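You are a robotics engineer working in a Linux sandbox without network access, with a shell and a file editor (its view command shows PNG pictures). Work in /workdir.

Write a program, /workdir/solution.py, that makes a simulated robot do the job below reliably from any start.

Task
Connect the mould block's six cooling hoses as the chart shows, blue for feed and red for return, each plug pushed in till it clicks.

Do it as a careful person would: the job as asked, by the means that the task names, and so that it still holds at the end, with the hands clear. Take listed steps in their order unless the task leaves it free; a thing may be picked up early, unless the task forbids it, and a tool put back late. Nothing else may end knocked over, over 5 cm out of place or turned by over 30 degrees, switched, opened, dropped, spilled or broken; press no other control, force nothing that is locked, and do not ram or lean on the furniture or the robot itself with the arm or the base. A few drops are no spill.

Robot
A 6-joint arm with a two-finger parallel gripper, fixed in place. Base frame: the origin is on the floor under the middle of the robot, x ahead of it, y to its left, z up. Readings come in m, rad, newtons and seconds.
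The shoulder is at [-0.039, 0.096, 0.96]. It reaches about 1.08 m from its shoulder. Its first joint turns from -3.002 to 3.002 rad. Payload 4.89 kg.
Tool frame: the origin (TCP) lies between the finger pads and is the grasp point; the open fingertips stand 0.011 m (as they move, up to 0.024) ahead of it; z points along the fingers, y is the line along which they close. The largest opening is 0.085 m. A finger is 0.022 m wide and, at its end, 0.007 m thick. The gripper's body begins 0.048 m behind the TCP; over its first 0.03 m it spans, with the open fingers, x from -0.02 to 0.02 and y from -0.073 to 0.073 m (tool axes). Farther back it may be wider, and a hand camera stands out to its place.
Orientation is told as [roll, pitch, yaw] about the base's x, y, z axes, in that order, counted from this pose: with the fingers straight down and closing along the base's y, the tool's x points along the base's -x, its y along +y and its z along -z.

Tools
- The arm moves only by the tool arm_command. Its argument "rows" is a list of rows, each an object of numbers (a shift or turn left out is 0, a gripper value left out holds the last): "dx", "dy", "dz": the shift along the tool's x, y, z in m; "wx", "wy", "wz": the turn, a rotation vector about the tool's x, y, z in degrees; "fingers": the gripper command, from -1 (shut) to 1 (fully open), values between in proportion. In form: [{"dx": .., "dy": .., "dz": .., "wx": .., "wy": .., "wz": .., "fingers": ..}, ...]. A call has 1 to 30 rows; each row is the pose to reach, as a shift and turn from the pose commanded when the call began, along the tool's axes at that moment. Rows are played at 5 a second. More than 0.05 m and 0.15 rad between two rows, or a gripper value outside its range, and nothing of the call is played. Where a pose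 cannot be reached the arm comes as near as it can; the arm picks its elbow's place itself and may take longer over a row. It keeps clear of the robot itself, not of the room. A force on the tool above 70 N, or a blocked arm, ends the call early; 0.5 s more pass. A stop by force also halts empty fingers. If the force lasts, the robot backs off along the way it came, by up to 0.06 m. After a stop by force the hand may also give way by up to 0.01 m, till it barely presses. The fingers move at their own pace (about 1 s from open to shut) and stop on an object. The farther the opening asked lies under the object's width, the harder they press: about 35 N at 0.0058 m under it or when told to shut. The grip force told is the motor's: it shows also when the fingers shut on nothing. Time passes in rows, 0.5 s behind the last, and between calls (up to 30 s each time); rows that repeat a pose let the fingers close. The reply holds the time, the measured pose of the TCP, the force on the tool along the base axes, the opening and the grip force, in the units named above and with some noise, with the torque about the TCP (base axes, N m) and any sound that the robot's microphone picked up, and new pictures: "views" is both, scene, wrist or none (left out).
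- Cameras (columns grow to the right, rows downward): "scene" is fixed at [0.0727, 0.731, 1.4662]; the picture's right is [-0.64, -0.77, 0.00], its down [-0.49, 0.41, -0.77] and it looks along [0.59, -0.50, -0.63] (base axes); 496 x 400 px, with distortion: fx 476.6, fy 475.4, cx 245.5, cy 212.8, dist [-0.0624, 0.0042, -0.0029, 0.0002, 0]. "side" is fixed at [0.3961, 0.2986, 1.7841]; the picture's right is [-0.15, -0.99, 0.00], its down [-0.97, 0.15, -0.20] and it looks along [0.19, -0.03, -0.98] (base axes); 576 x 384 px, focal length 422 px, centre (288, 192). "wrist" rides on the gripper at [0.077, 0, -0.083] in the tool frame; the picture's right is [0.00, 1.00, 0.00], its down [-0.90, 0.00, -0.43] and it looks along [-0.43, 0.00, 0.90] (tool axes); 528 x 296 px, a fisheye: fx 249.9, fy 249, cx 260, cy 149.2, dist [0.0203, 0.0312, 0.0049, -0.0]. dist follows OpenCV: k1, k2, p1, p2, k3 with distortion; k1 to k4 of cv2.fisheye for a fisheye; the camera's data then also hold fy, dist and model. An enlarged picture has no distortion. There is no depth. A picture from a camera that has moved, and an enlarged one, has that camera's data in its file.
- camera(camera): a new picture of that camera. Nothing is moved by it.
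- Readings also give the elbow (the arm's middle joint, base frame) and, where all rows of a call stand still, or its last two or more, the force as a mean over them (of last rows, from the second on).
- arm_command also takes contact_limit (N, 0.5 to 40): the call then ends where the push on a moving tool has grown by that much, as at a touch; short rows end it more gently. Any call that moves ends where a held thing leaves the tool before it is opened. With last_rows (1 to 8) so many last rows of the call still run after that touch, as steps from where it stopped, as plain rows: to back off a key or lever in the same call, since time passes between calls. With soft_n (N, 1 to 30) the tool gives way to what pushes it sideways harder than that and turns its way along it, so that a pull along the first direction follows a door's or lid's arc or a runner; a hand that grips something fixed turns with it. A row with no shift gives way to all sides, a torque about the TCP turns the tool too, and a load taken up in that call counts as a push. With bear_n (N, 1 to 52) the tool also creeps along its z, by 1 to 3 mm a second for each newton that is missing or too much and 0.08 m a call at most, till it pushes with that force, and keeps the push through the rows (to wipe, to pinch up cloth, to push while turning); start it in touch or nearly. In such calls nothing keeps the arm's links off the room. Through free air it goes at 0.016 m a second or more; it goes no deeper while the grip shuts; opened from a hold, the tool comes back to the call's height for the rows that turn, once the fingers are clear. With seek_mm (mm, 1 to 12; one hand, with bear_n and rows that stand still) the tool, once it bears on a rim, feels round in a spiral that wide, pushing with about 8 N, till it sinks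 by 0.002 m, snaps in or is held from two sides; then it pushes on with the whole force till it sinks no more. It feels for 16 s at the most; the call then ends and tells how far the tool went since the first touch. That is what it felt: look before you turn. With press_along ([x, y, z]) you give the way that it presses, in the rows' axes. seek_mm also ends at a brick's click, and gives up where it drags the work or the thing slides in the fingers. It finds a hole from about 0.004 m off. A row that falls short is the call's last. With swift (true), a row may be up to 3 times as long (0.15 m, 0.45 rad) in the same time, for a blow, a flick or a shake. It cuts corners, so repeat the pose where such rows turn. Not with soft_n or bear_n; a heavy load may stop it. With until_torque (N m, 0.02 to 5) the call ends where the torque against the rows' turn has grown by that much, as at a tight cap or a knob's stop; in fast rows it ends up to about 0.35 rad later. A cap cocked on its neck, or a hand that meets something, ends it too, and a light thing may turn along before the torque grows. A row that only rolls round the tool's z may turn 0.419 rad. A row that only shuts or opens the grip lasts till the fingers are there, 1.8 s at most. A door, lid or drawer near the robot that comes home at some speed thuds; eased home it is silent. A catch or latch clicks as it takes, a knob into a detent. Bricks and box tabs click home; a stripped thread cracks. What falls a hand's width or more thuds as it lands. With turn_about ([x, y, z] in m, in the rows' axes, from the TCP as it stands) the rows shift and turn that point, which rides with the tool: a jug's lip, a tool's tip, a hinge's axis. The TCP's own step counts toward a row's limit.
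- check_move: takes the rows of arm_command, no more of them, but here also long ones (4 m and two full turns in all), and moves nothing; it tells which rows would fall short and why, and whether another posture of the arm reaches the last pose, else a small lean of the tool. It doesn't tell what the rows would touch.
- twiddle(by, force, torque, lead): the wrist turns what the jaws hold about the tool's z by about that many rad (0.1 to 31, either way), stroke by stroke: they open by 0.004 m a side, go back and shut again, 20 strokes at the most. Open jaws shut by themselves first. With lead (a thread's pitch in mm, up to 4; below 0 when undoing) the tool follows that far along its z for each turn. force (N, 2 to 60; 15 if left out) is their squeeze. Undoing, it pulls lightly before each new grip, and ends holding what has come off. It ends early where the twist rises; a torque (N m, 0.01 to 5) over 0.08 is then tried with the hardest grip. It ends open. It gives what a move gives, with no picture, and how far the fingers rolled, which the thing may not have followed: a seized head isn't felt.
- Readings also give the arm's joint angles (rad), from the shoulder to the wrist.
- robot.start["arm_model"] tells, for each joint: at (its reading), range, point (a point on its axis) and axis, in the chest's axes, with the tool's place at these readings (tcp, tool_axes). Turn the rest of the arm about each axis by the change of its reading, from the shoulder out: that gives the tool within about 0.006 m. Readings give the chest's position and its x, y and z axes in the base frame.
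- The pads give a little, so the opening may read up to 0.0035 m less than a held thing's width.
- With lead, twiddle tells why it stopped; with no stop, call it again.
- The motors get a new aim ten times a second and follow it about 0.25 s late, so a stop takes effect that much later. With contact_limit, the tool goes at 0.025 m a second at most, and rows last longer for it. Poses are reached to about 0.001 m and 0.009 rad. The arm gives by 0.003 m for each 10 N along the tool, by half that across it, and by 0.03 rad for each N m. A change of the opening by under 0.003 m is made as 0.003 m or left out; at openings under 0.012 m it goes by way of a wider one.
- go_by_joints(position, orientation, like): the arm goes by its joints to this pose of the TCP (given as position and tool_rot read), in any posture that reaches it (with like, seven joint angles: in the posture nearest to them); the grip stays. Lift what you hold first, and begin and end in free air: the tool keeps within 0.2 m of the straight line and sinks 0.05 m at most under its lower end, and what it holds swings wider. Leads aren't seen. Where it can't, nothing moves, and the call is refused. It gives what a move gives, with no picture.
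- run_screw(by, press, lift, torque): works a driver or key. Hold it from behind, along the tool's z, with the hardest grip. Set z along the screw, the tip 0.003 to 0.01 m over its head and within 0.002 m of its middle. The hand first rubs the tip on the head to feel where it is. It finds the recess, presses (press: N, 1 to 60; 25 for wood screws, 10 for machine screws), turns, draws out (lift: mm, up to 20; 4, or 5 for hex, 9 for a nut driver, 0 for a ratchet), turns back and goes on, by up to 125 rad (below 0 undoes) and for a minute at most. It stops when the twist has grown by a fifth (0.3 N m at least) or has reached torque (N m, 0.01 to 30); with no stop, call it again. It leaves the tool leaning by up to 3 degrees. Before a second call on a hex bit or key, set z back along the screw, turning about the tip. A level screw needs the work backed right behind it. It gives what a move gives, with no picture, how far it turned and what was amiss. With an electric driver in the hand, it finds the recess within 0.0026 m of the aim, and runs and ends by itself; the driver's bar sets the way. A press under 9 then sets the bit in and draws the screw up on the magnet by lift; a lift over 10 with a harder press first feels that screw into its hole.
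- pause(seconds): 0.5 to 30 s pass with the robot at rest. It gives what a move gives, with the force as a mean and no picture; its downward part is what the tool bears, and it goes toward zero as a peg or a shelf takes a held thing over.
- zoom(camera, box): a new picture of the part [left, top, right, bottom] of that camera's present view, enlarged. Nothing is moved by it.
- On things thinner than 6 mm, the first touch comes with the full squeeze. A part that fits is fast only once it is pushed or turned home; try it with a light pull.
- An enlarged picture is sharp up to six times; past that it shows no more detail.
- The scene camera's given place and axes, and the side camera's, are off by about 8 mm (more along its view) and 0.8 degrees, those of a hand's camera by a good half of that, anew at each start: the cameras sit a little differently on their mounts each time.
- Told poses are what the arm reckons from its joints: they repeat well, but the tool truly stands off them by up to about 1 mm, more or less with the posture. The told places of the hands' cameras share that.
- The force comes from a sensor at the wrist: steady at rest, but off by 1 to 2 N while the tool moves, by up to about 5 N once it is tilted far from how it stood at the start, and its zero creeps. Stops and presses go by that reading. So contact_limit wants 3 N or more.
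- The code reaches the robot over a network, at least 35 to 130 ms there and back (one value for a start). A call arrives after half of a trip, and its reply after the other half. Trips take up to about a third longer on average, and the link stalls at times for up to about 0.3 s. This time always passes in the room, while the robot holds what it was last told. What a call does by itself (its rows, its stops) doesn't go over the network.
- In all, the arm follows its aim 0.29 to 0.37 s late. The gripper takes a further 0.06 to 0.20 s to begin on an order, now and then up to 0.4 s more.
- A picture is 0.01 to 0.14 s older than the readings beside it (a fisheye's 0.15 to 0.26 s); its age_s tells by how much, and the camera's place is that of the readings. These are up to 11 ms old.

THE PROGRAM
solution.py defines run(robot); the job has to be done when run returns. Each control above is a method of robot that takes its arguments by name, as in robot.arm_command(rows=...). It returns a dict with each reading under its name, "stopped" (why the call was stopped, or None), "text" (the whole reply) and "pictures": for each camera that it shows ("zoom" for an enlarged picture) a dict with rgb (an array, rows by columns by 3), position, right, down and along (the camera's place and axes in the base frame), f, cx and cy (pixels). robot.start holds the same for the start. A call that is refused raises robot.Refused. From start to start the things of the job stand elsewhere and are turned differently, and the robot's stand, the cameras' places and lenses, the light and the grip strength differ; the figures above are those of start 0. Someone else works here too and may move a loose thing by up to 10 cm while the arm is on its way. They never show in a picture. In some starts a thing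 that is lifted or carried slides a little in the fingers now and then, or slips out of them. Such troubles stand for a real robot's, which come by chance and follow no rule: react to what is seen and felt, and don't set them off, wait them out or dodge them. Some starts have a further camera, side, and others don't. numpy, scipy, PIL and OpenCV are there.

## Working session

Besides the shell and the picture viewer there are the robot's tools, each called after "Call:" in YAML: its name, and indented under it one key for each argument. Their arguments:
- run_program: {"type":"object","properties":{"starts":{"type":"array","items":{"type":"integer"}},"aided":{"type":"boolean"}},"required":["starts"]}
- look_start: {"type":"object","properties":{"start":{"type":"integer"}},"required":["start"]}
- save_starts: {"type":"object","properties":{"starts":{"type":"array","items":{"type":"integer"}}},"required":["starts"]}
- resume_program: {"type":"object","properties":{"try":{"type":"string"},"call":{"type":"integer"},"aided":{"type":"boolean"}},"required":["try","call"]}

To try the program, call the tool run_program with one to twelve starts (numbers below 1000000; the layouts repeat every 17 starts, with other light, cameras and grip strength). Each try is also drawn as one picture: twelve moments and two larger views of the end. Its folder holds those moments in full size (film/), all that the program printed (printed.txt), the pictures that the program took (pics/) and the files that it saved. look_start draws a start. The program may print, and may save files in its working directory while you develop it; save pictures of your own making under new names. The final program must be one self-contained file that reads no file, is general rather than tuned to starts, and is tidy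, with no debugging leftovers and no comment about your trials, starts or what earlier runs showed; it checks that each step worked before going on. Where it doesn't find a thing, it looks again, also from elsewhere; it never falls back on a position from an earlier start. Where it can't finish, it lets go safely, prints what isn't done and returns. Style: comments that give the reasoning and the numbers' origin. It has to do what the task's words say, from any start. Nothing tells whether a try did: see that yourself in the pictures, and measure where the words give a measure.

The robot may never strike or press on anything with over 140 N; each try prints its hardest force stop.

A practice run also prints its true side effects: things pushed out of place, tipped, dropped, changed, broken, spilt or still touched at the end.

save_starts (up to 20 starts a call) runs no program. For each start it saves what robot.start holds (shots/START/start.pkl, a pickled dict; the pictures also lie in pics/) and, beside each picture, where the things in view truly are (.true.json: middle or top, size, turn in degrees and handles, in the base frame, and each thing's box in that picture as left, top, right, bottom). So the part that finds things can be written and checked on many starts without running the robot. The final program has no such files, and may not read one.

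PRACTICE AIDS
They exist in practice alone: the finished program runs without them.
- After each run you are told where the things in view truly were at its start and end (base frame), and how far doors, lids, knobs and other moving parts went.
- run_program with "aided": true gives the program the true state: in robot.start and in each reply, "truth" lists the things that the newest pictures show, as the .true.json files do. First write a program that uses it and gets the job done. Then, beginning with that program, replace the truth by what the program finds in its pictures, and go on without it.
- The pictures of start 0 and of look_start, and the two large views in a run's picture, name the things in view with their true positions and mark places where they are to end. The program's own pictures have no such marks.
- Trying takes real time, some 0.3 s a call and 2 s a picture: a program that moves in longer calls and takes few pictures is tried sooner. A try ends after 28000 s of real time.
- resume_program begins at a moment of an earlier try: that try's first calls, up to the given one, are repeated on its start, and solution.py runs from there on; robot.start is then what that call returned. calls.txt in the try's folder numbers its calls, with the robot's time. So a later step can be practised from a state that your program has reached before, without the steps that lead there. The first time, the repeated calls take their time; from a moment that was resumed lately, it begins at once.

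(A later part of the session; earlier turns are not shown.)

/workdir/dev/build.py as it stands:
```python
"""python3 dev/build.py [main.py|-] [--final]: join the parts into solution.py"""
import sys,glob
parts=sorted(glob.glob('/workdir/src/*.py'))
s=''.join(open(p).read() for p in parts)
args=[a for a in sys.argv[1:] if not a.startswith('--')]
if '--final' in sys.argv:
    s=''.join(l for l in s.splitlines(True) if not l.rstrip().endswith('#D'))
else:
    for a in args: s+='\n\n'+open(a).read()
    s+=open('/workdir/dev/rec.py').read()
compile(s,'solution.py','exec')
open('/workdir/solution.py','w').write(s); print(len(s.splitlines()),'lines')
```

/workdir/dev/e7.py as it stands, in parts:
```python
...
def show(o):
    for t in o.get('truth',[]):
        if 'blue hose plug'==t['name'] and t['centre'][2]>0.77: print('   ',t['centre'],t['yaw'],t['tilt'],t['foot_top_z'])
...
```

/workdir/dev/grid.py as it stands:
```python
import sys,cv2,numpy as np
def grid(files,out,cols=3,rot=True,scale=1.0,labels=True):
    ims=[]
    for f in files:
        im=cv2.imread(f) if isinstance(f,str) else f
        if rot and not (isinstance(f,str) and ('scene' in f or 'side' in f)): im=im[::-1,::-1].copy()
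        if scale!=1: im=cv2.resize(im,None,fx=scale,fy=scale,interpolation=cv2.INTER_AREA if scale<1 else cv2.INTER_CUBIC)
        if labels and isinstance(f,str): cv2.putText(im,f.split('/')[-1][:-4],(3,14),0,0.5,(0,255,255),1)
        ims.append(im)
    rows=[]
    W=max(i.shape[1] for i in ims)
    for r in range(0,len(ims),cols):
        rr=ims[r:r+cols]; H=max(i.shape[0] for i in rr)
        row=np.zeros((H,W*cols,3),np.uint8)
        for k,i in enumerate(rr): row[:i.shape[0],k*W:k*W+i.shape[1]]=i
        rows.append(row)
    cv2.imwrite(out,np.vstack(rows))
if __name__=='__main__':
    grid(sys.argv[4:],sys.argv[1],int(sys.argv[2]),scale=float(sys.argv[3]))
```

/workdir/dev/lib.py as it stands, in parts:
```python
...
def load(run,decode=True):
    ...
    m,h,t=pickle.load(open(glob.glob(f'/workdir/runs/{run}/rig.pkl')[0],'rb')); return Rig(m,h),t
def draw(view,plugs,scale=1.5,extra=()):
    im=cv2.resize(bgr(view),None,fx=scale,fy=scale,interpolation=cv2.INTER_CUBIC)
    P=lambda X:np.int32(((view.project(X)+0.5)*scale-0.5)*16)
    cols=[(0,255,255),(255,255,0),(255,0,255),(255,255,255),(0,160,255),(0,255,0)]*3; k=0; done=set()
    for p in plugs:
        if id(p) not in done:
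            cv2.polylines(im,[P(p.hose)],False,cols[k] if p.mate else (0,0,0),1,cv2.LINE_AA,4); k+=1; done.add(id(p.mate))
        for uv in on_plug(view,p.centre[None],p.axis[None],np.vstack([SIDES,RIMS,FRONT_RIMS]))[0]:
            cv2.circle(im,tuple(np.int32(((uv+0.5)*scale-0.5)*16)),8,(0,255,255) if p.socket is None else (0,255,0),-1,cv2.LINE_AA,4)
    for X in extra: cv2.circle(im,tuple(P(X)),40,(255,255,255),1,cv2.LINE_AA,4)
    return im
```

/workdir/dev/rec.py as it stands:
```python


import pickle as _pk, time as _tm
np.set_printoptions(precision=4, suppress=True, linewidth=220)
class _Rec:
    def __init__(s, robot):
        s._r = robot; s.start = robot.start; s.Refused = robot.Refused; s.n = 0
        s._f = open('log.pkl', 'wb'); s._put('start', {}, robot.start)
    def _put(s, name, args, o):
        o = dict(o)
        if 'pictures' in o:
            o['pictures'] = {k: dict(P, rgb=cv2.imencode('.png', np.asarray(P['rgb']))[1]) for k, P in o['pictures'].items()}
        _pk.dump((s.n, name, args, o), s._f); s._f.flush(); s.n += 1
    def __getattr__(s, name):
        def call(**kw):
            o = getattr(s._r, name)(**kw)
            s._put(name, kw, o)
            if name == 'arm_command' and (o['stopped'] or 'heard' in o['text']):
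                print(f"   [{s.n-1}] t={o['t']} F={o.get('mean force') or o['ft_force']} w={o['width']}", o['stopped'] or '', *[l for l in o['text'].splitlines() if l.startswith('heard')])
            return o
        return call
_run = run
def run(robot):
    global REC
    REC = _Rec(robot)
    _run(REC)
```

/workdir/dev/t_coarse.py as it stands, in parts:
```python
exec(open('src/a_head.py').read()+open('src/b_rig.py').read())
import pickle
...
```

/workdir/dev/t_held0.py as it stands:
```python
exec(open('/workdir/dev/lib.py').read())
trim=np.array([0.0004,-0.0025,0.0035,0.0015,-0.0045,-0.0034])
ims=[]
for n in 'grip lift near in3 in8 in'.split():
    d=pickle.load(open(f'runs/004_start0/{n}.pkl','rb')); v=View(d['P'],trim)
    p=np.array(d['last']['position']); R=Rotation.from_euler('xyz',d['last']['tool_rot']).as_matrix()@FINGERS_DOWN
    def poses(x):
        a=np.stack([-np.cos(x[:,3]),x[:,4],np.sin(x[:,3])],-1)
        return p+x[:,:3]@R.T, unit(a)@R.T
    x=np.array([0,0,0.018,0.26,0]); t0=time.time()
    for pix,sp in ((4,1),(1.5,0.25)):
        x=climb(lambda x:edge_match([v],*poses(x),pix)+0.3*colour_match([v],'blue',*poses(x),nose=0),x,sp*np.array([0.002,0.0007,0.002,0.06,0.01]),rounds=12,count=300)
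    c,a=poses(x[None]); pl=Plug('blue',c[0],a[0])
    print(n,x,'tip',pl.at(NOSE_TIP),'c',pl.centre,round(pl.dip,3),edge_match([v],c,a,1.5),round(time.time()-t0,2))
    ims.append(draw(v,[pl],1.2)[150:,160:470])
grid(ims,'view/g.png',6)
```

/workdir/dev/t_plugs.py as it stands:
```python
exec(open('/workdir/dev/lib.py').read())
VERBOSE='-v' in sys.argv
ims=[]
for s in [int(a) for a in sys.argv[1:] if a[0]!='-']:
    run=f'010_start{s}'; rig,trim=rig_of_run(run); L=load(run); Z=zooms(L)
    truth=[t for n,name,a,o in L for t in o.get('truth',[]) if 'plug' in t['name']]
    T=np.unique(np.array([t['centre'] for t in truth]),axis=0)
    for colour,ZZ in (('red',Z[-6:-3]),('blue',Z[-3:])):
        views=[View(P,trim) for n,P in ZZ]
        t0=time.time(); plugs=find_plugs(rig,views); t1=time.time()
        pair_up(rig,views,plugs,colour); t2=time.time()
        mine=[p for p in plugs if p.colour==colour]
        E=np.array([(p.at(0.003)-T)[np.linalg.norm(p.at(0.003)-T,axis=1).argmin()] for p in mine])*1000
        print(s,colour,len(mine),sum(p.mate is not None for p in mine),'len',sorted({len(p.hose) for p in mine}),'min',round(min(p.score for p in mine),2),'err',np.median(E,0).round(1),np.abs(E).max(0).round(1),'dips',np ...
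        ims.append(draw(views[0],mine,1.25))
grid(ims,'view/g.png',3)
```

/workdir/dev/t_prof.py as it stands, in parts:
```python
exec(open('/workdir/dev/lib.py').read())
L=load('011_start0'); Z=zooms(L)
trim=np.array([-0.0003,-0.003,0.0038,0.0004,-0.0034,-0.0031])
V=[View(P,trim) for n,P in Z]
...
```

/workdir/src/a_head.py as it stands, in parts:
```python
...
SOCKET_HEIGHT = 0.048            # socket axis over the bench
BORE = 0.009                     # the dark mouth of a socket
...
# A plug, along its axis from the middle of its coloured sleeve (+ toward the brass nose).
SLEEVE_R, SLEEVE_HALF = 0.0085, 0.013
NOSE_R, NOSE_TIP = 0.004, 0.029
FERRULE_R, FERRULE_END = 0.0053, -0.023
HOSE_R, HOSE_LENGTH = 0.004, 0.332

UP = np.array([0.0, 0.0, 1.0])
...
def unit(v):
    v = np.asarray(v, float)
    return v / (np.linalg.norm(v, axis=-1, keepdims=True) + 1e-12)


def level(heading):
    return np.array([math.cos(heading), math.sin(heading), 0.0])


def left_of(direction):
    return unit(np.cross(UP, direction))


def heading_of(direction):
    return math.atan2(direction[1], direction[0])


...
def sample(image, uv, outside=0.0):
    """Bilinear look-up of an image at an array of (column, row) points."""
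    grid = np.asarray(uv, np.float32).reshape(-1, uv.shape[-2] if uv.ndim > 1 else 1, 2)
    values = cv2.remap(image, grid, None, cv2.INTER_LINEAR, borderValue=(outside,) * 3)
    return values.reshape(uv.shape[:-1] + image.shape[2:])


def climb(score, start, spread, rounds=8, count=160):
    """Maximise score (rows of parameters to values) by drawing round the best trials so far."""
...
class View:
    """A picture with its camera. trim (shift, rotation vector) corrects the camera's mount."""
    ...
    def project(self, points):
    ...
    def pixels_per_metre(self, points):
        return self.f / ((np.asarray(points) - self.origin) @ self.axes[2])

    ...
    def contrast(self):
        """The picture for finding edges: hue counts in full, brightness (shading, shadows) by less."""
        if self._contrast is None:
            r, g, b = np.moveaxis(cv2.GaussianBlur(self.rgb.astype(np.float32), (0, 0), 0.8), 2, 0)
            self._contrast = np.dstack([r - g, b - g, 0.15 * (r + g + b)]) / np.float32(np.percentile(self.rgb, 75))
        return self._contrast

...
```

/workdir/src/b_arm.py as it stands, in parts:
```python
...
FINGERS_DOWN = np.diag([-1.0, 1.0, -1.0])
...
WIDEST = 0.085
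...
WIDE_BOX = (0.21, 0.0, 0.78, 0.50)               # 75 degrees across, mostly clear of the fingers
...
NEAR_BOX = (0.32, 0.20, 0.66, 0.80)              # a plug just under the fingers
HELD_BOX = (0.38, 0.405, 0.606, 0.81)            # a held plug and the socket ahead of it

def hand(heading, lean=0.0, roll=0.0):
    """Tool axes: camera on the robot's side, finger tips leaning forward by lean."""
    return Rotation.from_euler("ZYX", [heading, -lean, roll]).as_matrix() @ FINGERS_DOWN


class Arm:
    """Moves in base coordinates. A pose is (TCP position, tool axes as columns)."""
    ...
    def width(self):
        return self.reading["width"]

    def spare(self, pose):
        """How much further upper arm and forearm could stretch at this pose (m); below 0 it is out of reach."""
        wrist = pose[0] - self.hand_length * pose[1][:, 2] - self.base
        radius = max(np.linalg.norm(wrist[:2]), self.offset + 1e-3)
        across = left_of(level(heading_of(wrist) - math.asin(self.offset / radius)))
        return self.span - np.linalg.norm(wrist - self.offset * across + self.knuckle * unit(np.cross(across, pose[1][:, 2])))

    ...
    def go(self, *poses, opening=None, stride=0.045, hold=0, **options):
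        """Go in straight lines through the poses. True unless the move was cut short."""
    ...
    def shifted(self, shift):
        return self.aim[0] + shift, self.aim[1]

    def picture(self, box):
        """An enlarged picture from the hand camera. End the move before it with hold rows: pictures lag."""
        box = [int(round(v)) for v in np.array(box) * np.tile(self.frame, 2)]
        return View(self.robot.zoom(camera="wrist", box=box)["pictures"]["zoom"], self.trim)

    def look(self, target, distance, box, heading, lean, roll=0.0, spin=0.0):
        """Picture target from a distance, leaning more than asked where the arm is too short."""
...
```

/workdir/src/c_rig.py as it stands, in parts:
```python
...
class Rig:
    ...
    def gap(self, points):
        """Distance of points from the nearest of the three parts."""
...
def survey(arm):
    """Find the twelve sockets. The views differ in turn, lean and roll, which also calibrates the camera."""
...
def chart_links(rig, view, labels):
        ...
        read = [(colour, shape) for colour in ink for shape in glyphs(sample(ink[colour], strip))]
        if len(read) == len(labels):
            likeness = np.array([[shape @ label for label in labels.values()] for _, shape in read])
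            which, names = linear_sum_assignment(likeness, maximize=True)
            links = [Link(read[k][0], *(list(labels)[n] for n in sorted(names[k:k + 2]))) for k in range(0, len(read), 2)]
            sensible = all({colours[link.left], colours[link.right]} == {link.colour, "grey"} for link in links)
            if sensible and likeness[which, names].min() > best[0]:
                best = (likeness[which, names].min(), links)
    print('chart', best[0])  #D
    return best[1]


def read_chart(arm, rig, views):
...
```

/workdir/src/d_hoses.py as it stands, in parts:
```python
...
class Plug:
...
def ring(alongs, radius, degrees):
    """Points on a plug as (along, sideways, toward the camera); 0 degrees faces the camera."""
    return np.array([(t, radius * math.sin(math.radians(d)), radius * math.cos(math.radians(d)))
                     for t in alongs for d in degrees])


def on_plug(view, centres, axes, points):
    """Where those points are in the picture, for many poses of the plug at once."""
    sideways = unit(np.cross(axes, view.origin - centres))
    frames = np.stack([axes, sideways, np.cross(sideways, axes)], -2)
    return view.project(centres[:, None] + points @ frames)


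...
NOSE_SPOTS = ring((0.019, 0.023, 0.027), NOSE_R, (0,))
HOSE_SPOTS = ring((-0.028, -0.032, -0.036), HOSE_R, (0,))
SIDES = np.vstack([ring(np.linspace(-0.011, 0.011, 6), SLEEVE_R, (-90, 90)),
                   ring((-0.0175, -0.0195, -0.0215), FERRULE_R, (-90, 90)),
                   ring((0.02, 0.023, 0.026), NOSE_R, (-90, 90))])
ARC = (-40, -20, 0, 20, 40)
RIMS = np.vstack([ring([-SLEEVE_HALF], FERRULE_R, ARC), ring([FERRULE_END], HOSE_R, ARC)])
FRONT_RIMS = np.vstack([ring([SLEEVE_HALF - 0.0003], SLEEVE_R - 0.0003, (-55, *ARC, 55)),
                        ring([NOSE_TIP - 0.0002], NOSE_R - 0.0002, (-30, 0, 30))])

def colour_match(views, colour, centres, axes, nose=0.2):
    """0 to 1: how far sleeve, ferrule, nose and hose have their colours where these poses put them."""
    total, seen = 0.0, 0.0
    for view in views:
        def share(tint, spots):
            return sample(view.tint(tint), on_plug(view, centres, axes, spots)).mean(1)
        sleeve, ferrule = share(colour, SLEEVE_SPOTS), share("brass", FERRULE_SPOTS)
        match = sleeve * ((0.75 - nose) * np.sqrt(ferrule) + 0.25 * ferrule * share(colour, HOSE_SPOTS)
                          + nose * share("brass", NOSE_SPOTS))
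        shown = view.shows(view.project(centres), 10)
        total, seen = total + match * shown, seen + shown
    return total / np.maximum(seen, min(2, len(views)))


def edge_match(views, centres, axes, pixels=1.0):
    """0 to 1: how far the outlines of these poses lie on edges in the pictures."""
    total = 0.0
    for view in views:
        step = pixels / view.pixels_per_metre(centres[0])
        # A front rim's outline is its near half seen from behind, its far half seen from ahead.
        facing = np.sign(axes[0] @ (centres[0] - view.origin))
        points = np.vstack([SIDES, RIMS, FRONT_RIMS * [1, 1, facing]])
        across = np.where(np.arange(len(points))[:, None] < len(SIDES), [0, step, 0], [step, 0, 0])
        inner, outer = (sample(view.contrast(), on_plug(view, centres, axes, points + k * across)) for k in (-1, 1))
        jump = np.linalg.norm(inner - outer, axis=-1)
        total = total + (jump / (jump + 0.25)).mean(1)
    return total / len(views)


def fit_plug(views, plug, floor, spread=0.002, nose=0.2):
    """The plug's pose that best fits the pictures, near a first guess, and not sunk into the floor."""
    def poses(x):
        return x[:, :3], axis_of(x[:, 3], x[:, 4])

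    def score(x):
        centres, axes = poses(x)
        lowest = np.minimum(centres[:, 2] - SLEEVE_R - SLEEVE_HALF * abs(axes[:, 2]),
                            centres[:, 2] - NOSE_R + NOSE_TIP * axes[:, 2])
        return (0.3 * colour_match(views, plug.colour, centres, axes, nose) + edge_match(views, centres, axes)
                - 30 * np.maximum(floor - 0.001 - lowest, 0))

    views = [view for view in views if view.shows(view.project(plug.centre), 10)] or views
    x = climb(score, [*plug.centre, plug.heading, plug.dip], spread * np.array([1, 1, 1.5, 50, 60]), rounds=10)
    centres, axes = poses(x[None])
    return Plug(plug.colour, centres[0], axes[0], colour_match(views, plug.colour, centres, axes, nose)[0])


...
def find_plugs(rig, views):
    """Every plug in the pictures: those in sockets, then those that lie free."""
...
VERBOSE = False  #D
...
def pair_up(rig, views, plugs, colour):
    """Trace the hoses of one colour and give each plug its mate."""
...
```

View /workdir/view/g.png

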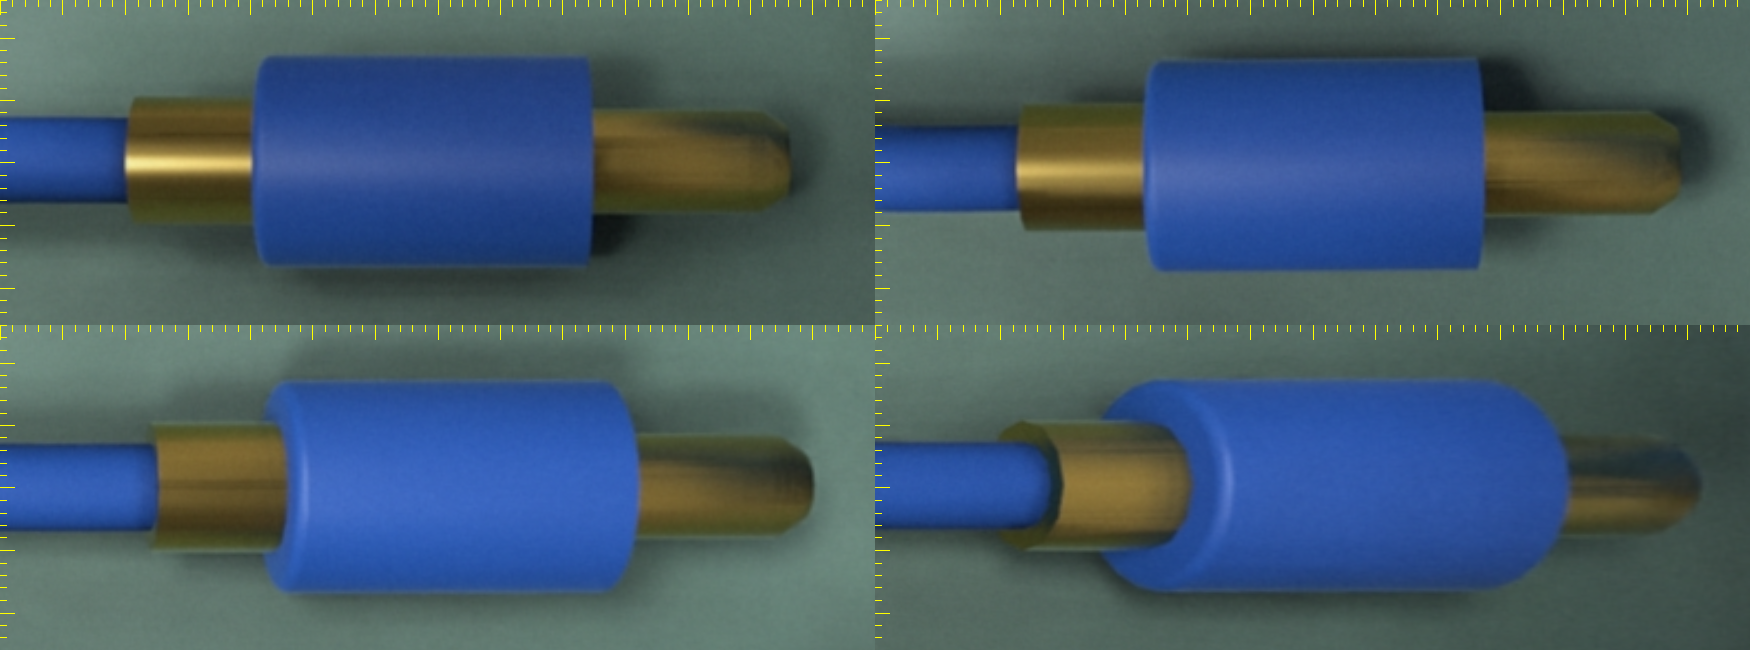

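```bash
cd /workdir && python3 - <<'EOF'
import re
p='src/a_head.py'; s=open(p).read()
s=s.replace("""SLEEVE_R, SLEEVE_HALF = 0.0085, 0.013
NOSE_R, NOSE_TIP = 0.004, 0.029
FERRULE_R, FERRULE_END = 0.0053, -0.023
HOSE_R, HOSE_LENGTH = 0.004, 0.332""","""SLEEVE_R, SLEEVE_HALF = 0.0084, 0.013
NOSE_R, NOSE_TIP, TIP_R = 0.004, 0.029, 0.0023
FERRULE_R, FERRULE_END = 0.0051, -0.023
HOSE_R, HOSE_LENGTH = 0.0035, 0.332""")
open(p,'w').write(s)
p='src/d_hoses.py'; s=open(p).read()
a=s.index("SIDES = np.vstack"); b=s.index("def colour_match")
s=s[:a]+'''

def edges(alongs, radius, degrees, lengthwise=0):
    """Points of an outline, each with a way across it: outward and, on a rim, along the plug."""
    outward = ring([lengthwise] * len(alongs), 1.0, degrees)
    return np.stack([ring(alongs, radius, degrees), unit(outward)], 1)


def outline(facing):
    """A plug's outline from afar. Of a front rim, the near half shows from behind (1), the far half from ahead (-1)."""
    arc = np.array([-40, -20, 0, 20, 40])
    return np.vstack([edges(np.linspace(-0.011, 0.011, 6), SLEEVE_R, (-90, 90)),
                      edges((-0.0175, -0.0195, -0.0215), FERRULE_R, (-90, 90)),
                      edges((0.019, 0.022, 0.025), NOSE_R, (-90, 90)),
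                      edges([-SLEEVE_HALF], FERRULE_R, arc, 9), edges([FERRULE_END], HOSE_R, arc, 9),
                      edges([SLEEVE_HALF - 0.0002], facing * (SLEEVE_R - 0.0002), (-55, *arc, 55), 9),
                      edges([NOSE_TIP], facing * TIP_R, (-30, 0, 30), 9)])


OUTLINES = {facing: outline(facing) for facing in (1, -1)}
# A held plug is seen close up from behind: its flanks lie in the pads' shade, but both back faces show.
ARC, BACK = np.arange(-70, 71, 14), np.r_[-128:-85:8, 88:131:8]
HELD_OUTLINE = np.vstack([edges([NOSE_TIP], TIP_R, ARC[1:-1], 1), edges((0.023, 0.025), NOSE_R, (-87, 87)),
                          edges([SLEEVE_HALF - 0.0001], SLEEVE_R - 0.0001, ARC, 1),
                          edges([-SLEEVE_HALF], FERRULE_R, ARC, 1), edges([FERRULE_END], HOSE_R, ARC, 1),
                          edges([0.0007 - SLEEVE_HALF], SLEEVE_R, BACK, -0.5),
                          edges((-0.015, -0.018, -0.021), FERRULE_R, (-86, 86))])


'''+s[b:]
a=s.index("def edge_match"); b=s.index("def fit_plug")
s=s[:a]+'''def edge_match(views, centres, axes, pixels=1.0, shape=None):
    """0 to 1: how far the outlines of these poses lie on edges in the pictures."""
    total = 0.0
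    for view in views:
        step = pixels / view.pixels_per_metre(centres[0])
        facing = 1 if axes[0] @ (centres[0] - view.origin) > 0 else -1
        points, across = np.moveaxis(OUTLINES[facing] if shape is None else shape, 1, 0)
        inner, outer = (sample(view.contrast(), on_plug(view, centres, axes, points + k * step * across)) for k in (-1, 1))
        jump = np.linalg.norm(inner - outer, axis=-1)
        total = total + (jump / (jump + 0.25)).mean(1)
    return total / len(views)


'''+s[b:]
s=s.replace('''HOSE_SPOTS = ring((-0.028, -0.032, -0.036), HOSE_R, (0,))


def edges''','''HOSE_SPOTS = ring((-0.028, -0.032, -0.036), HOSE_R, (0,))


def edges''')
open(p,'w').write(s)
p='dev/lib.py'; s=open(p).read()
s=s.replace("def draw(view,plugs,scale=1.5,extra=()):","def draw(view,plugs,scale=1.5,extra=(),shape=None):").replace("np.vstack([SIDES,RIMS,FRONT_RIMS])","(OUTLINES[1] if shape is None else shape)[:,0]")
open(p,'w').write(s)
p='dev/t_held0.py'; s=open(p).read()
s=s.replace("edge_match([v],*poses(x),pix)+0.3*colour_match([v],'blue',*poses(x),nose=0)","edge_match([v],*poses(x),pix,HELD_OUTLINE)+(0.3 if pix>2 else 0)*colour_match([v],'blue',*poses(x),nose=0)").replace("edge_match([v],c,a,1.5)","edge_match([v],c,a,1.5,HELD_OUTLINE)").replace("draw(v,[pl],1.2)","draw(v,[pl],1.2,shape=HELD_OUTLINE)")
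s=s.replace("trim=np.array([0.0004,-0.0025,0.0035,0.0015,-0.0045,-0.0034])","trim=np.array([-0.0003,-0.003,0.0038,0.0004,-0.0034,-0.0031])")
open(p,'w').write(s)
EOF
python3 dev/t_held0.py; cp view/g.png view/h.png; python3 dev/t_plugs.py 0 2 3 4 6 7 8 9 10 11 13 15
```

```text
grip [-0.0006  0.0003  0.0182  0.2408  0.0014] tip [0.7067 0.4203 0.7494] c [0.6785 0.4268 0.7489] -0.017 [0.5448] 0.1
lift [-0.0003  0.0004  0.0182  0.2372 -0.0044] tip [0.7066 0.4202 0.7991] c [0.6784 0.4269 0.7985] -0.021 [0.544] 0.09
near [-0.0009  0.0002  0.0184  0.2374  0.0027] tip [0.7498 0.4695 0.7885] c [0.7208 0.4693 0.7879] -0.021 [0.467] 0.09
in3 [-0.0008  0.0002  0.0187  0.2348  0.0021] tip [0.7581 0.4699 0.7876] c [0.7291 0.4698 0.7869] -0.023 [0.5003] 0.09
in8 [-0.0015  0.0004  0.0189  0.2297  0.0005] tip [0.7632 0.4704 0.7883] c [0.7342 0.4703 0.7876] -0.023 [0.4658] 0.09
in [-0.0007  0.      0.0186  0.2371  0.0036] tip [0.768  0.4705 0.7883] c [0.739  0.4703 0.788 ] -0.012 [0.4562] 0.1
0 red 6 6 len [67] min 0.95 err [-0.5  0.3  0.2] [ 38.7 155.2   0.5] dips [0.02 0.01 0.01 0.02 0.01 0.08] 1.4 0.3s
0 blue 6 6 len [67] min 0.83 err [-0.5  0.2  0.7] [0.8 0.6 1. ] dips [ 0.    0.03  0.02 -0.02 -0.   -0.01] 1.4 0.4s
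2 red 6 6 len [66, 67] min 0.91 err [-1.2 -0.3  0.5] [ 73.  100.7   0.8] dips [ 0.01  0.    0.07  0.02 -0.01  0.01] 1.3 0.4s
2 blue 6 6 len [67, 68] min 0.91 err [-0.5 -0.9  1. ] [1.  1.1 1.1] dips [ 0.   -0.01 -0.01  0.    0.01 -0.  ] 1.2 0.4s
3 red 6 6 len [67] min 0.94 err [-0.4  0.3  0.4] [92.3 66.3  1.1] dips [0.02 0.13 0.02 0.   0.01 0.03] 1.4 0.4s
3 blue 6 6 len [67] min 0.82 err [-1.   0.4  1.1] [1.3 0.6 1.2] dips [-0.01 -0.02 -0.01 -0.01 -0.   -0.01] 1.3 0.4s
4 red 6 6 len [67] min 0.94 err [-0.5 -0.1  1.2] [ 15.4 105.3   1.4] dips [0.01 0.02 0.   0.   0.01 0.01] 1.3 0.3s
4 blue 6 6 len [67, 69] min 0.78 err [-0.1  0.5  1.4] [0.3 0.7 1.6] dips [-0.03 -0.01  0.   -0.04 -0.15 -0.02] 1.2 0.3s
6 red 7 6 len [36, 66, 67] min 0.47 err [ 1.  -0.6  1.3] [ 78.5 108.4  54. ] dips [ 0.   -0.   -0.    0.08 -0.    0.1   0.35] 1.3 0.4s
6 blue 6 6 len [66, 67] min 0.73 err [1.5 0.8 1.4] [1.9 1.2 1.5] dips [-0.01 -0.01 -0.01 -0.01 -0.   -0.01] 1.1 0.3s
7 red 6 6 len [67] min 0.96 err [ 0.  -1.3  1.3] [ 71.2 121.6   1.6] dips [-0.    0.01 -0.01  0.02  0.01 -0.  ] 1.3 0.3s
7 blue 6 6 len [67] min 0.74 err [ 1.1 -1.   0.8] [1.3 1.6 1.4] dips [-0.03 -0.02 -0.01  0.    0.04  0.07] 1.3 0.3s
8 red 6 6 len [67, 68] min 0.95 err [-0.3  0.   1.2] [127.9  72.6   1.6] dips [ 0.02  0.    0.01  0.01  0.01 -0.  ] 1.3 0.3s
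8 blue 6 6 len [67, 68] min 0.92 err [-0.2  0.4  0.9] [0.6 0.4 1.3] dips [ 0.    0.01  0.1  -0.02 -0.01 -0.02] 1.2 0.3s
9 red 6 6 len [66, 67] min 0.96 err [-0.7  0.9  1.3] [ 39.1 126.1   1.5] dips [ 0.02  0.    0.02 -0.01  0.01  0.02] 1.3 0.3s
9 blue 6 6 len [67, 68] min 0.92 err [-0.5  0.7  1. ] [0.9 1.3 1.6] dips [ 0.01  0.02  0.02  0.02 -0.07 -0.03] 1.2 0.3s
10 red 6 6 len [67] min 0.91 err [ 1.  -0.3  0.9] [ 99.6 133.5   1.2] dips [ 0.02  0.01 -0.01 -0.02 -0.01  0.01] 1.1 0.3s
10 blue 6 4 len [36, 68] min 0.53 err [0.9 0.  1.1] [4.5 0.6 1.3] dips [-0.01 -0.02  0.   -0.01 -0.01  0.09] 1.2 0.3s
11 red 6 6 len [67, 68] min 0.96 err [-1.3 -0.4  0.5] [ 21.9 109.8   1.1] dips [ 0.01  0.    0.    0.02  0.   -0.  ] 1.2 0.3s
11 blue 6 6 len [67, 68] min 0.88 err [-1.4 -1.   1.5] [2.  1.2 1.8] dips [ 0.04 -0.    0.02 -0.01 -0.01 -0.01] 1.2 0.3s
13 red 6 6 len [67] min 0.87 err [ 1.  -0.2  1.2] [ 12.5 121.9   1.4] dips [0.01 0.01 0.01 0.01 0.01 0.01] 1.2 0.3s
13 blue 6 6 len [67, 68] min 0.79 err [0.4 0.4 1.4] [0.7 0.8 1.8] dips [-0.01 -0.01 -0.02  0.11  0.06 -0.  ] 1.2 0.3s
15 red 6 6 len [67] min 0.95 err [0.5 0.8 1.5] [ 3.3 97.4  1.7] dips [ 0.    0.01  0.   -0.    0.01  0.01] 1.1 0.3s
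15 blue 6 6 len [67] min 0.79 err [0.2 0.5 1.4] [0.5 1.  1.9] dips [ 0.    0.   -0.03 -0.01  0.03 -0.02] 1.1 0.3s
```

View /workdir/view/h.png

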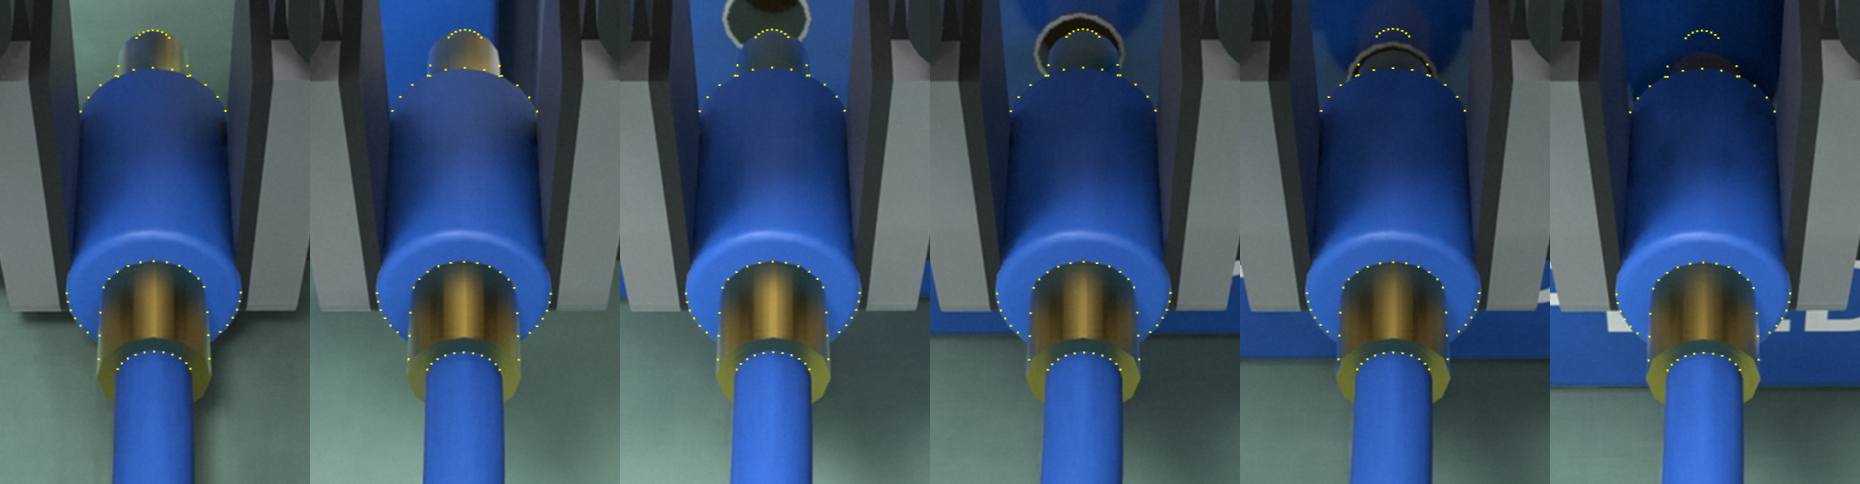

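```bash
cd /workdir && cat > src/e_hand.py <<'EOF'


# ---------------------------------------------------------------- where to take hold

LEAN = 0.26                      # fingers leaning forward on a plug keep the hand's body off the faces
GRIP_ALONG = -0.004              # a little behind the sleeve's middle, so that the sleeve is home before they touch
TIP_GAP = 0.0012                 # left under the finger tips
BITE = 0.0055                    # how far the tips reach past a plug's axis where the bench allows

Hold = namedtuple("Hold", "cost room pose opening")


def tip_reach(opening):
    """How far the tips stand ahead of the TCP: the told 11 mm open and 24 mm shut, on the linkage's arc."""
    return 0.024 - 0.013 * (opening / WIDEST) ** 2.2


def hand_on(axis, lean):
    return hand(heading_of(axis), lean + math.asin(axis[2]))


def hand_boxes(opening):
    """The hand as boxes (low and high corners, tool frame), measured in the scene camera's pictures."""
    half, tip = opening / 2, tip_reach(opening)
    steps = [(0.011, 0.011, half + 0.008, 0.0), (0.011, 0.011, half + 0.013, 0.01), (0.014, 0.014, half + 0.024, 0.037),
             (0.018, 0.018, half + 0.034, 0.047), (0.02, 0.02, 0.07, 0.072), (0.057, 0.045, 0.045, 0.1), (0.0, 0.108, 0.02, 0.095)]
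    return np.array([[(-front, -side, -0.3), (back, side, tip - up)] for front, back, side, up in steps])


def hand_room(rig, pose, opening, balls):
    """The least distance from the hand, and the space between its fingers, to the rig and to these balls."""
    boxes = hand_boxes(opening)
    inside = ((balls[:, :3] - pose[0]) @ pose[1])[:, None]
    out = np.maximum(boxes[:, 0] - inside, inside - boxes[:, 1])
    gaps = (np.linalg.norm(np.maximum(out, 0), axis=-1) + np.minimum(out.max(-1), 0)).min(1) - balls[:, 3]
    shares = np.array([(i, j, 1) for i in (0, 0.5, 1) for j in (0, 0.25, 0.5, 0.75, 1)])
    soles = boxes[:, None, 0] + shares * (boxes[:, 1] - boxes[:, 0])[:, None]
    return min(gaps.min(initial=1.0), rig.gap(pose[0] + soles @ pose[1].T).min() - 0.001)


def obstacles(rig, plugs):
    """Plugs and hoses as balls, each less what it gives way by: loose plugs roll aside, hoses in the air bend."""
    balls = [np.zeros((0, 4))]
    for plug in plugs:
        balls.append(plug.balls() - [0, 0, 0, 0 if plug.socket else 0.002])
        give = np.clip(0.4 * (plug.hose[:, 2] - rig.bench - 0.015), 0, 0.012)
        balls.append(np.c_[plug.hose, HOSE_R - give])
    return np.vstack(balls)


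def hold_at(arm, rig, point, axis, radius, lean, balls):
    """The best opening for a round thing there; a finger may go close by it on the side that is tight."""
    axes, holds = hand_on(axis, lean), []
    for slack, aside in ((0.012, 0), (0.007, 0), (0.007, 0.0015), (0.007, -0.0015), (0.02, 0)):
        opening = 2 * radius + slack
        place = point - axes @ [0, aside, tip_reach(2 * radius) - BITE]
        lowest = place[2] + axes[2, 2] * tip_reach(2 * radius) - 0.011 * abs(axes[2, 0])
        raised = max(0.0, rig.bench + TIP_GAP - lowest)
        pose = place + raised * UP, axes
        room = hand_room(rig, pose, opening, balls)
        cost = (max(0.004 - room, 0) + 0.05 * abs(slack - 0.012) + 0.3 * abs(aside) + max(raised - 0.003, 0)
                + 2 * max(0.005 - arm.spare(pose), 0))
        holds.append(Hold(cost, room, pose, opening))
    return min(holds, key=lambda hold: hold.cost)


def near_balls(rig, plugs, course, radius):
    """The obstacles round a stretch of hose or plug, without that stretch itself."""
    balls = obstacles(rig, plugs)
    apart = cdist(balls[:, :3], course).min(1)
    return balls[(apart > radius) & (apart < 0.15)]


def sleeve_hold(arm, rig, plugs, plug, socket):
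    """The best way to take a plug by its sleeve, at a lean with which the arm then reaches the socket."""
    balls = near_balls(rig, plugs, np.vstack([plug.at(np.arange(-0.024, 0.03, 0.002)), plug.hose[:5]]), 0.003)
    holds = []
    for lean in (LEAN, 0.12, 0.38):
        axes = hand_on(rig.inward[socket], lean)
        short = max(0.012 - arm.spare((rig.sockets[socket] - axes[:, 2] * 0.018, axes)), 0)
        for along in GRIP_ALONG + np.array([0, -0.004, -0.008, 0.004, 0.009, 0.014]):
            hold = hold_at(arm, rig, plug.at(along), plug.axis, SLEEVE_R, lean, balls)
            awkward = 0.1 * abs(along - GRIP_ALONG) + 0.2 * max(along, 0) + 0.005 * abs(lean - LEAN) + 0.3 * short
            holds.append(hold._replace(cost=hold.cost + awkward))
    return min(holds, key=lambda hold: hold.cost)


# ---------------------------------------------------------------- a plug in the fingers

class Grip:
    """How a plug sits in the fingers: its middle and axis in the tool frame."""

    def __init__(self, plug, pose):
        self.colour = plug.colour
        self.centre, self.axis = (plug.centre - pose[0]) @ pose[1], plug.axis @ pose[1]

    @property
    def lean(self):
        return math.atan2(self.axis[2], -self.axis[0])

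    def plug(self, pose):
        return Plug(self.colour, pose[0] + pose[1] @ self.centre, pose[1] @ self.axis)

    def pose(self, centre, axis):
        """The hand's pose that puts the plug there."""
        axes = hand_on(axis, self.lean)
        return centre - axes @ self.centre, axes

    def measured(self, view, pose):
        """The grip as the picture shows it, or None if no plug is seen there. The pads keep it centred and square."""
        def poses(x):
            axes = np.stack([-np.cos(x[:, 3]), x[:, 4], np.sin(x[:, 3])], -1)
            return pose[0] + x[:, :3] @ pose[1].T, unit(axes) @ pose[1].T

        def score(x, pixels):
            colours = colour_match([view], self.colour, *poses(x), nose=0) if pixels > 2 else 0
            return edge_match([view], *poses(x), pixels, HELD_OUTLINE) + 0.3 * colours

        fits = []
        for spread in (0.7, 1.5, 3.0):       # the wider searches find a plug that has slid
            x = np.array([self.centre[0], 0, self.centre[2], self.lean, 0])
            for pixels, scale in ((5, spread), (2.5, 0.4), (1.5, 0.2)):
                steps = np.array([0.002, 0.0007, 0.002, 0.06, 0.01]) * [scale, min(scale, 1), scale, scale, min(scale, 1)]
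                x = climb(lambda x: score(x, pixels), x, steps, rounds=10, count=320)
            fits.append((score(x[None], 1.5)[0], x))
        match, x = max(fits, key=lambda fit: fit[0])
        centres, axes = poses(x[None])
        note('held', x, round(match, 2), np.round([f[0] for f in fits], 2))  #D
        return Grip(Plug(self.colour, centres[0], axes[0]), pose) if match > 0.3 else None


def seen_mouth(rig, view, name):
    """A socket's mouth as a close picture shows it: where a circle of its bore is darker within than without."""
    across = np.array([left_of(rig.inward[name]), UP])
    turns = np.linspace(0, 2 * math.pi, 48, endpoint=False)
    circle = np.c_[np.cos(turns), np.sin(turns)] @ across
    light = np.log(cv2.GaussianBlur(view.rgb.min(2).astype(np.float32), (0, 0), 0.8) + 8)
    shifts = np.mgrid[-0.005:0.005:0.00015, -0.005:0.005:0.00015].reshape(2, -1).T @ across
    inner, outer = (sample(light, view.project(rig.sockets[name] + shifts[:, None] + (BORE / 2 + k * 0.0003) * circle))
                    for k in (-1, 1))
    match = np.clip(outer - inner, -1, 1).mean(1)
    note('mouth', name, shifts[match.argmax()] * 1000, round(match.max(), 2))  #D
    return rig.sockets[name] + shifts[match.argmax()] if match.max() > 0.3 else None
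EOF
cat > src/f_job.py <<'EOF'


# ---------------------------------------------------------------- handling

STAND_OFF = 0.02                 # nose to face for the last picture, in which the mouth still shows over the nose
HANG = 0.29                      # a plug this high over the bench has its hose hanging clear of the others
OVER = 0.10                      # and this high it passes over the plugs that are in


class Mishap(Exception):
    """A step didn't work; look again and go on from what is seen."""


class Fitter:
    """Takes, carries and inserts plugs."""

    def __init__(self, arm, rig):
        self.arm, self.rig = arm, rig

    def move(self, *poses, **options):
        if not self.arm.go(*poses, **options):
            raise Mishap(self.arm.reading["stopped"])

    def backed(self, pose, distance):
        return pose[0] - distance * pose[1][:, 2], pose[1]

    def hover(self, hold):
        """Bring the open fingers over a hold, by way of a point above everything on the rig."""
        near = self.backed(hold.pose, 0.055)
        high = self.backed(hold.pose, 0.12)
        self.move(high, near, opening=hold.opening, hold=3)

    def close_on(self, hold, width):
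        """Feel down to the hold and shut the fingers on something of this width."""
        arm = self.arm
        self.move(self.backed(hold.pose, 0.05), opening=hold.opening)
        touched = not arm.go(self.backed(hold.pose, -0.002), contact_limit=5, stride=0.004)
        early = (hold.pose[0] - arm.pose[0]) @ hold.pose[1][:, 2]
        note('descent', touched, round(early * 1000, 1))  #D
        if touched and early > 0.002:
            raise Mishap("something lies under a finger")
        self.move(self.backed(arm.aim, 0.0015 if touched else 0.001), hold=1)
        self.move(opening=0, hold=3)
        if abs(arm.width - width) > 0.0018:
            raise Mishap("the fingers didn't shut on it")

    def take(self, views, plugs, plug, socket):
        """Take a plug by its sleeve, after a close look that shows it still lies there."""
        self.hover(sleeve_hold(self.arm, self.rig, plugs, plug, socket))
        close = self.arm.picture(NEAR_BOX)
        seen = fit_plug(views + [close] * 2, plug, self.rig.bench, 0.001)
        match = colour_match([close], plug.colour, seen.centre[None], seen.axis[None])[0]
        note('refit', (seen.centre - plug.centre) * 1000, round(seen.heading - plug.heading, 3), round(seen.dip, 2), round(match, 2))  #D
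        if match < 0.4:
            raise Mishap("the plug isn't where it was seen")
        plug.centre, plug.axis = seen.centre, seen.axis
        hold = sleeve_hold(self.arm, self.rig, plugs, plug, socket)
        note('hold', round(hold.cost * 1000, 1), round(hold.room * 1000, 1), hold.opening, Grip(plug, hold.pose).centre, round(Grip(plug, hold.pose).lean, 2))  #D
        self.close_on(hold, 2 * SLEEVE_R)
        return Grip(plug, self.arm.pose)

    def aloft(self, grip, point, height, axis):
        """The pose with the plug at this height over a point, drawn toward the robot as far as the arm needs."""
        centre = np.r_[point[:2], self.rig.bench + height]
        while self.arm.spare(grip.pose(centre, axis)) < 0.01:
            centre = centre - 0.005 * level(heading_of(centre - self.arm.base))
        return grip.pose(centre, axis)

    def lift(self, grip, height):
        plug = grip.plug(self.arm.aim)
        self.move(self.arm.shifted(0.02 * UP), stride=0.01)
        self.move(self.aloft(grip, plug.centre, height, level(plug.heading)), stride=0.02)

    def before(self, name, stand_off):
        return self.rig.sockets[name] - (stand_off + NOSE_TIP) * self.rig.inward[name]

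    def carry_first(self, grip, name, landing):
        """Carry a whole hose. Its other plug is set down beyond landing (m to the left) and trails from there."""
        inward, goal = self.rig.inward[name], self.before(name, STAND_OFF)
        beyond = goal + landing * self.rig.left
        self.lift(grip, HANG)
        self.move(self.aloft(grip, beyond, HANG, inward), stride=0.025, hold=3)
        self.move(self.aloft(grip, beyond, 0.2, inward), self.aloft(grip, (goal + beyond) / 2, OVER + 0.02, inward),
                  self.aloft(grip, goal, OVER, inward), stride=0.015)

    def carry_second(self, grip, name):
        self.lift(grip, OVER)
        self.move(self.aloft(grip, self.before(name, STAND_OFF), OVER, self.rig.inward[name]), stride=0.02)

    def insert(self, grip, name):
        """Line the nose up with the mouth in one picture, so that the camera's errors cancel, and push it home."""
        arm, inward = self.arm, self.rig.inward[name]
        for _ in range(3):
            self.move(grip.pose(self.before(name, STAND_OFF), inward), stride=0.015, hold=3)
            view = arm.picture(HELD_BOX)
            grip, mouth = grip.measured(view, arm.pose), seen_mouth(self.rig, view, name)
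            if grip is None:
                raise Mishap("the plug isn't seen in the fingers")
            if mouth is None:
                mouth = self.rig.sockets[name]

            def at(depth):
                return grip.pose(mouth + (depth - NOSE_TIP) * inward, inward)

            self.move(at(-0.006), stride=0.008)
            free = arm.force
            entered = arm.go(at(0.0045), stride=0.003, hold=2)
            note('entry', entered, arm.force - free)  #D
            if entered and (free - arm.force) @ inward < 7:
                for depth in np.arange(0.019, 0.036, 0.003):
                    self.move(at(depth), stride=0.003, hold=2)
                    push = (free - arm.force) @ inward
                    note('push', round(depth, 3), arm.force - free, (grip.plug(arm.pose).at(NOSE_TIP) - mouth) @ inward, arm.sounds)  #D
                    if "snap" in arm.sounds or push > 36:
                        break
                clicked = "snap" in arm.sounds
                self.move((arm.pose[0] + 0.0005 * inward, arm.aim[1]), stride=0.004)
                return clicked
        raise Mishap("the plug doesn't go in")

    def let_go(self):
        self.arm.go(opening=self.arm.width + 0.011, hold=3)
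        self.arm.go(self.backed(self.arm.aim, 0.03), stride=0.015)
        self.arm.go(self.backed(self.arm.aim, 0.08))


# ---------------------------------------------------------------- the job

def look_round(arm, rig, side):
    target = rig.middle + side * rig.left - 0.03 * rig.ahead - SOCKET_HEIGHT * UP
    views = [arm.look(target, 0.39, WIDE_BOX, rig.heading, lean, roll) for lean, roll in ((-0.15, 0.25), (0.25, 0), (-0.05, -0.22))]
    plugs = find_plugs(rig, views)
    for colour in ("blue", "red"):
        pair_up(rig, views, plugs, colour)
    keep(views, plugs)  #D
    return views, plugs


def bends_left(plug):
    """Whether the hose, seen from behind the plug, comes round on its left."""
    steps = np.diff(plug.hose, axis=0)
    return np.cross(steps[:-1], steps[1:])[:, 2].sum() < 0


def run(robot):
    arm = Arm(robot)
    rig, views = survey(arm)
    keep_rig(rig, arm)  #D
    links = read_chart(arm, rig, views)
    fitter = Fitter(arm, rig)
    order = {"1": ("1", -0.07), "2": ("2", -0.07), "3": ("3", -0.045), "D": ("D", -0.07), "E": ("E", -0.08), "F": ("5", 0.11)}
    for link in sorted(links, key=lambda link: link.left):
        first, landing = order[link.left]
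        second = link.left if first == link.right else link.right
        side = 0.15 if link.colour == "blue" else -0.15
        for attempt in range(4):
            try:
                views, plugs = look_round(arm, rig, side)
                seated = {plug.socket: plug for plug in plugs if plug.socket}
                if first not in seated:
                    loose = [p for p in plugs if p.colour == link.colour and not p.socket and p.mate and not p.mate.socket]
                    plug = min(loose, key=lambda p: sleeve_hold(arm, rig, plugs, p, first).cost + 0.01 * (bends_left(p) != (landing > 0))
                               + 0.01 * np.linalg.norm(p.centre - rig.sockets[first]))
                    note('FIRST', first, plug.centre, bends_left(plug))  #D
                    grip = fitter.take(views, plugs, plug, first)
                    fitter.carry_first(grip, first, landing)
                    note('clicked', fitter.insert(grip, first))  #D
                    fitter.let_go()
                else:
                    plug = seated[first].mate
                    if plug is None:
                        raise Mishap("no mate")
                    note('SECOND', second, 'lies', (plug.centre - rig.sockets[first]) @ np.array([rig.ahead, rig.left, UP]).T, round(plug.heading - rig.heading, 2), round(plug.dip, 2))  #D
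                    grip = fitter.take(views, plugs, plug, second)
                    fitter.carry_second(grip, second)
                    note('clicked', fitter.insert(grip, second))  #D
                    fitter.let_go()
                    break
            except Mishap as trouble:
                note('MISHAP', trouble)  #D
                fitter.let_go()
    look_round(arm, rig, 0.15), look_round(arm, rig, -0.15)
EOF
cat >> dev/rec.py <<'EOF'
_notes = open('notes.txt', 'w')
def note(*a):
    print(f'[{REC.n}]', *a, file=_notes, flush=True)
def keep_rig(rig, arm):
    _pk.dump((list(rig.middles.values()), list(rig.headings.values()), arm.trim), open('rig.pkl', 'wb'))
_looks = open('looks.pkl', 'wb')
def keep(views, plugs):
    _pk.dump((REC.n, len(views), [dict(colour=p.colour, centre=p.centre, axis=p.axis, score=p.score, socket=p.socket, hose=p.hose,
              mate=plugs.index(p.mate) if p.mate in plugs else None) for p in plugs]), _looks); _looks.flush()
    nm = lambda p: '?' if p is None else p.socket or 'o'
    note('LOOK', *[p.colour[0] + nm(p) + nm(p.mate) for p in plugs if p.mate not in plugs or plugs.index(p) < plugs.index(p.mate)])
EOF
python3 - <<'EOF'
p='/workdir/dev/rec.py'; s=open(p).read()
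s=s.replace("""                print(f"   [{s.n-1}] t={o['t']} F=""","""                note(f"    t={o['t']} F=""")
open(p,'w').write(s)
p='/workdir/src/b_arm.py'; s=open(p).read()
s=s.replace("HELD_BOX = (0.38, 0.405, 0.606, 0.81) ","HELD_BOX = (0.37, 0.47, 0.616, 0.91) ")
open(p,'w').write(s)
p='/workdir/src/c_rig.py'; s=open(p).read()
s=s.replace("print('chart', best[0])","note('chart', best[0])")
open(p,'w').write(s)
p='/workdir/dev/lib.py'; s=open(p).read()
s+='''
def note(*a): print(*a) if VERBOSE else 0
def keep(*a): pass
def looks(run):
    out=[]; f=open(glob.glob(f'/workdir/runs/{run}/looks.pkl')[0],'rb')
    while True:
        try: n,k,D=pickle.load(f)
        except EOFError: return out
        ps=[Plug(d['colour'],d['centre'],d['axis'],d['score']) for d in D]
        for p,d in zip(ps,D): p.socket,p.hose,p.mate=d['socket'],d['hose'],None if d['mate'] is None else ps[d['mate']]
        out.append((n,k,ps))
'''
open(p,'w').write(s)
EOF
python3 dev/build.py; python3 - <<'EOF'
exec(open('/workdir/dev/lib.py').read())
d=pickle.load(open('/workdir/runs/004_start0/near.pkl','rb'))
w=View(pickle.load(open('/workdir/shots/0/start.pkl','rb'))['pictures']['wrist'])
p=np.array([0.2319,0.3703,1.0932]); R=FINGERS_DOWN
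for lean in (0.12,0.26,0.38):
    a=np.array([-np.cos(lean),0,np.sin(lean)]); c=np.array([0,0,0.018])+0.004*a
    print(lean,[ (w.project(p+R@(c+t*a))/[528,296]).round(2) for t in (-0.04,-0.023,0,0.029,0.055)])
EOF
```

```text
1143 lines
0.12 [array([0.49, 0.46]), array([0.49, 0.57]), array([0.49, 0.69]), array([0.49, 0.8 ]), array([0.49, 0.88])]
0.26 [array([0.49, 0.49]), array([0.49, 0.58]), array([0.49, 0.69]), array([0.49, 0.78]), array([0.49, 0.85])]
0.38 [array([0.49, 0.51]), array([0.49, 0.6 ]), array([0.49, 0.69]), array([0.49, 0.76]), array([0.49, 0.82])]
```

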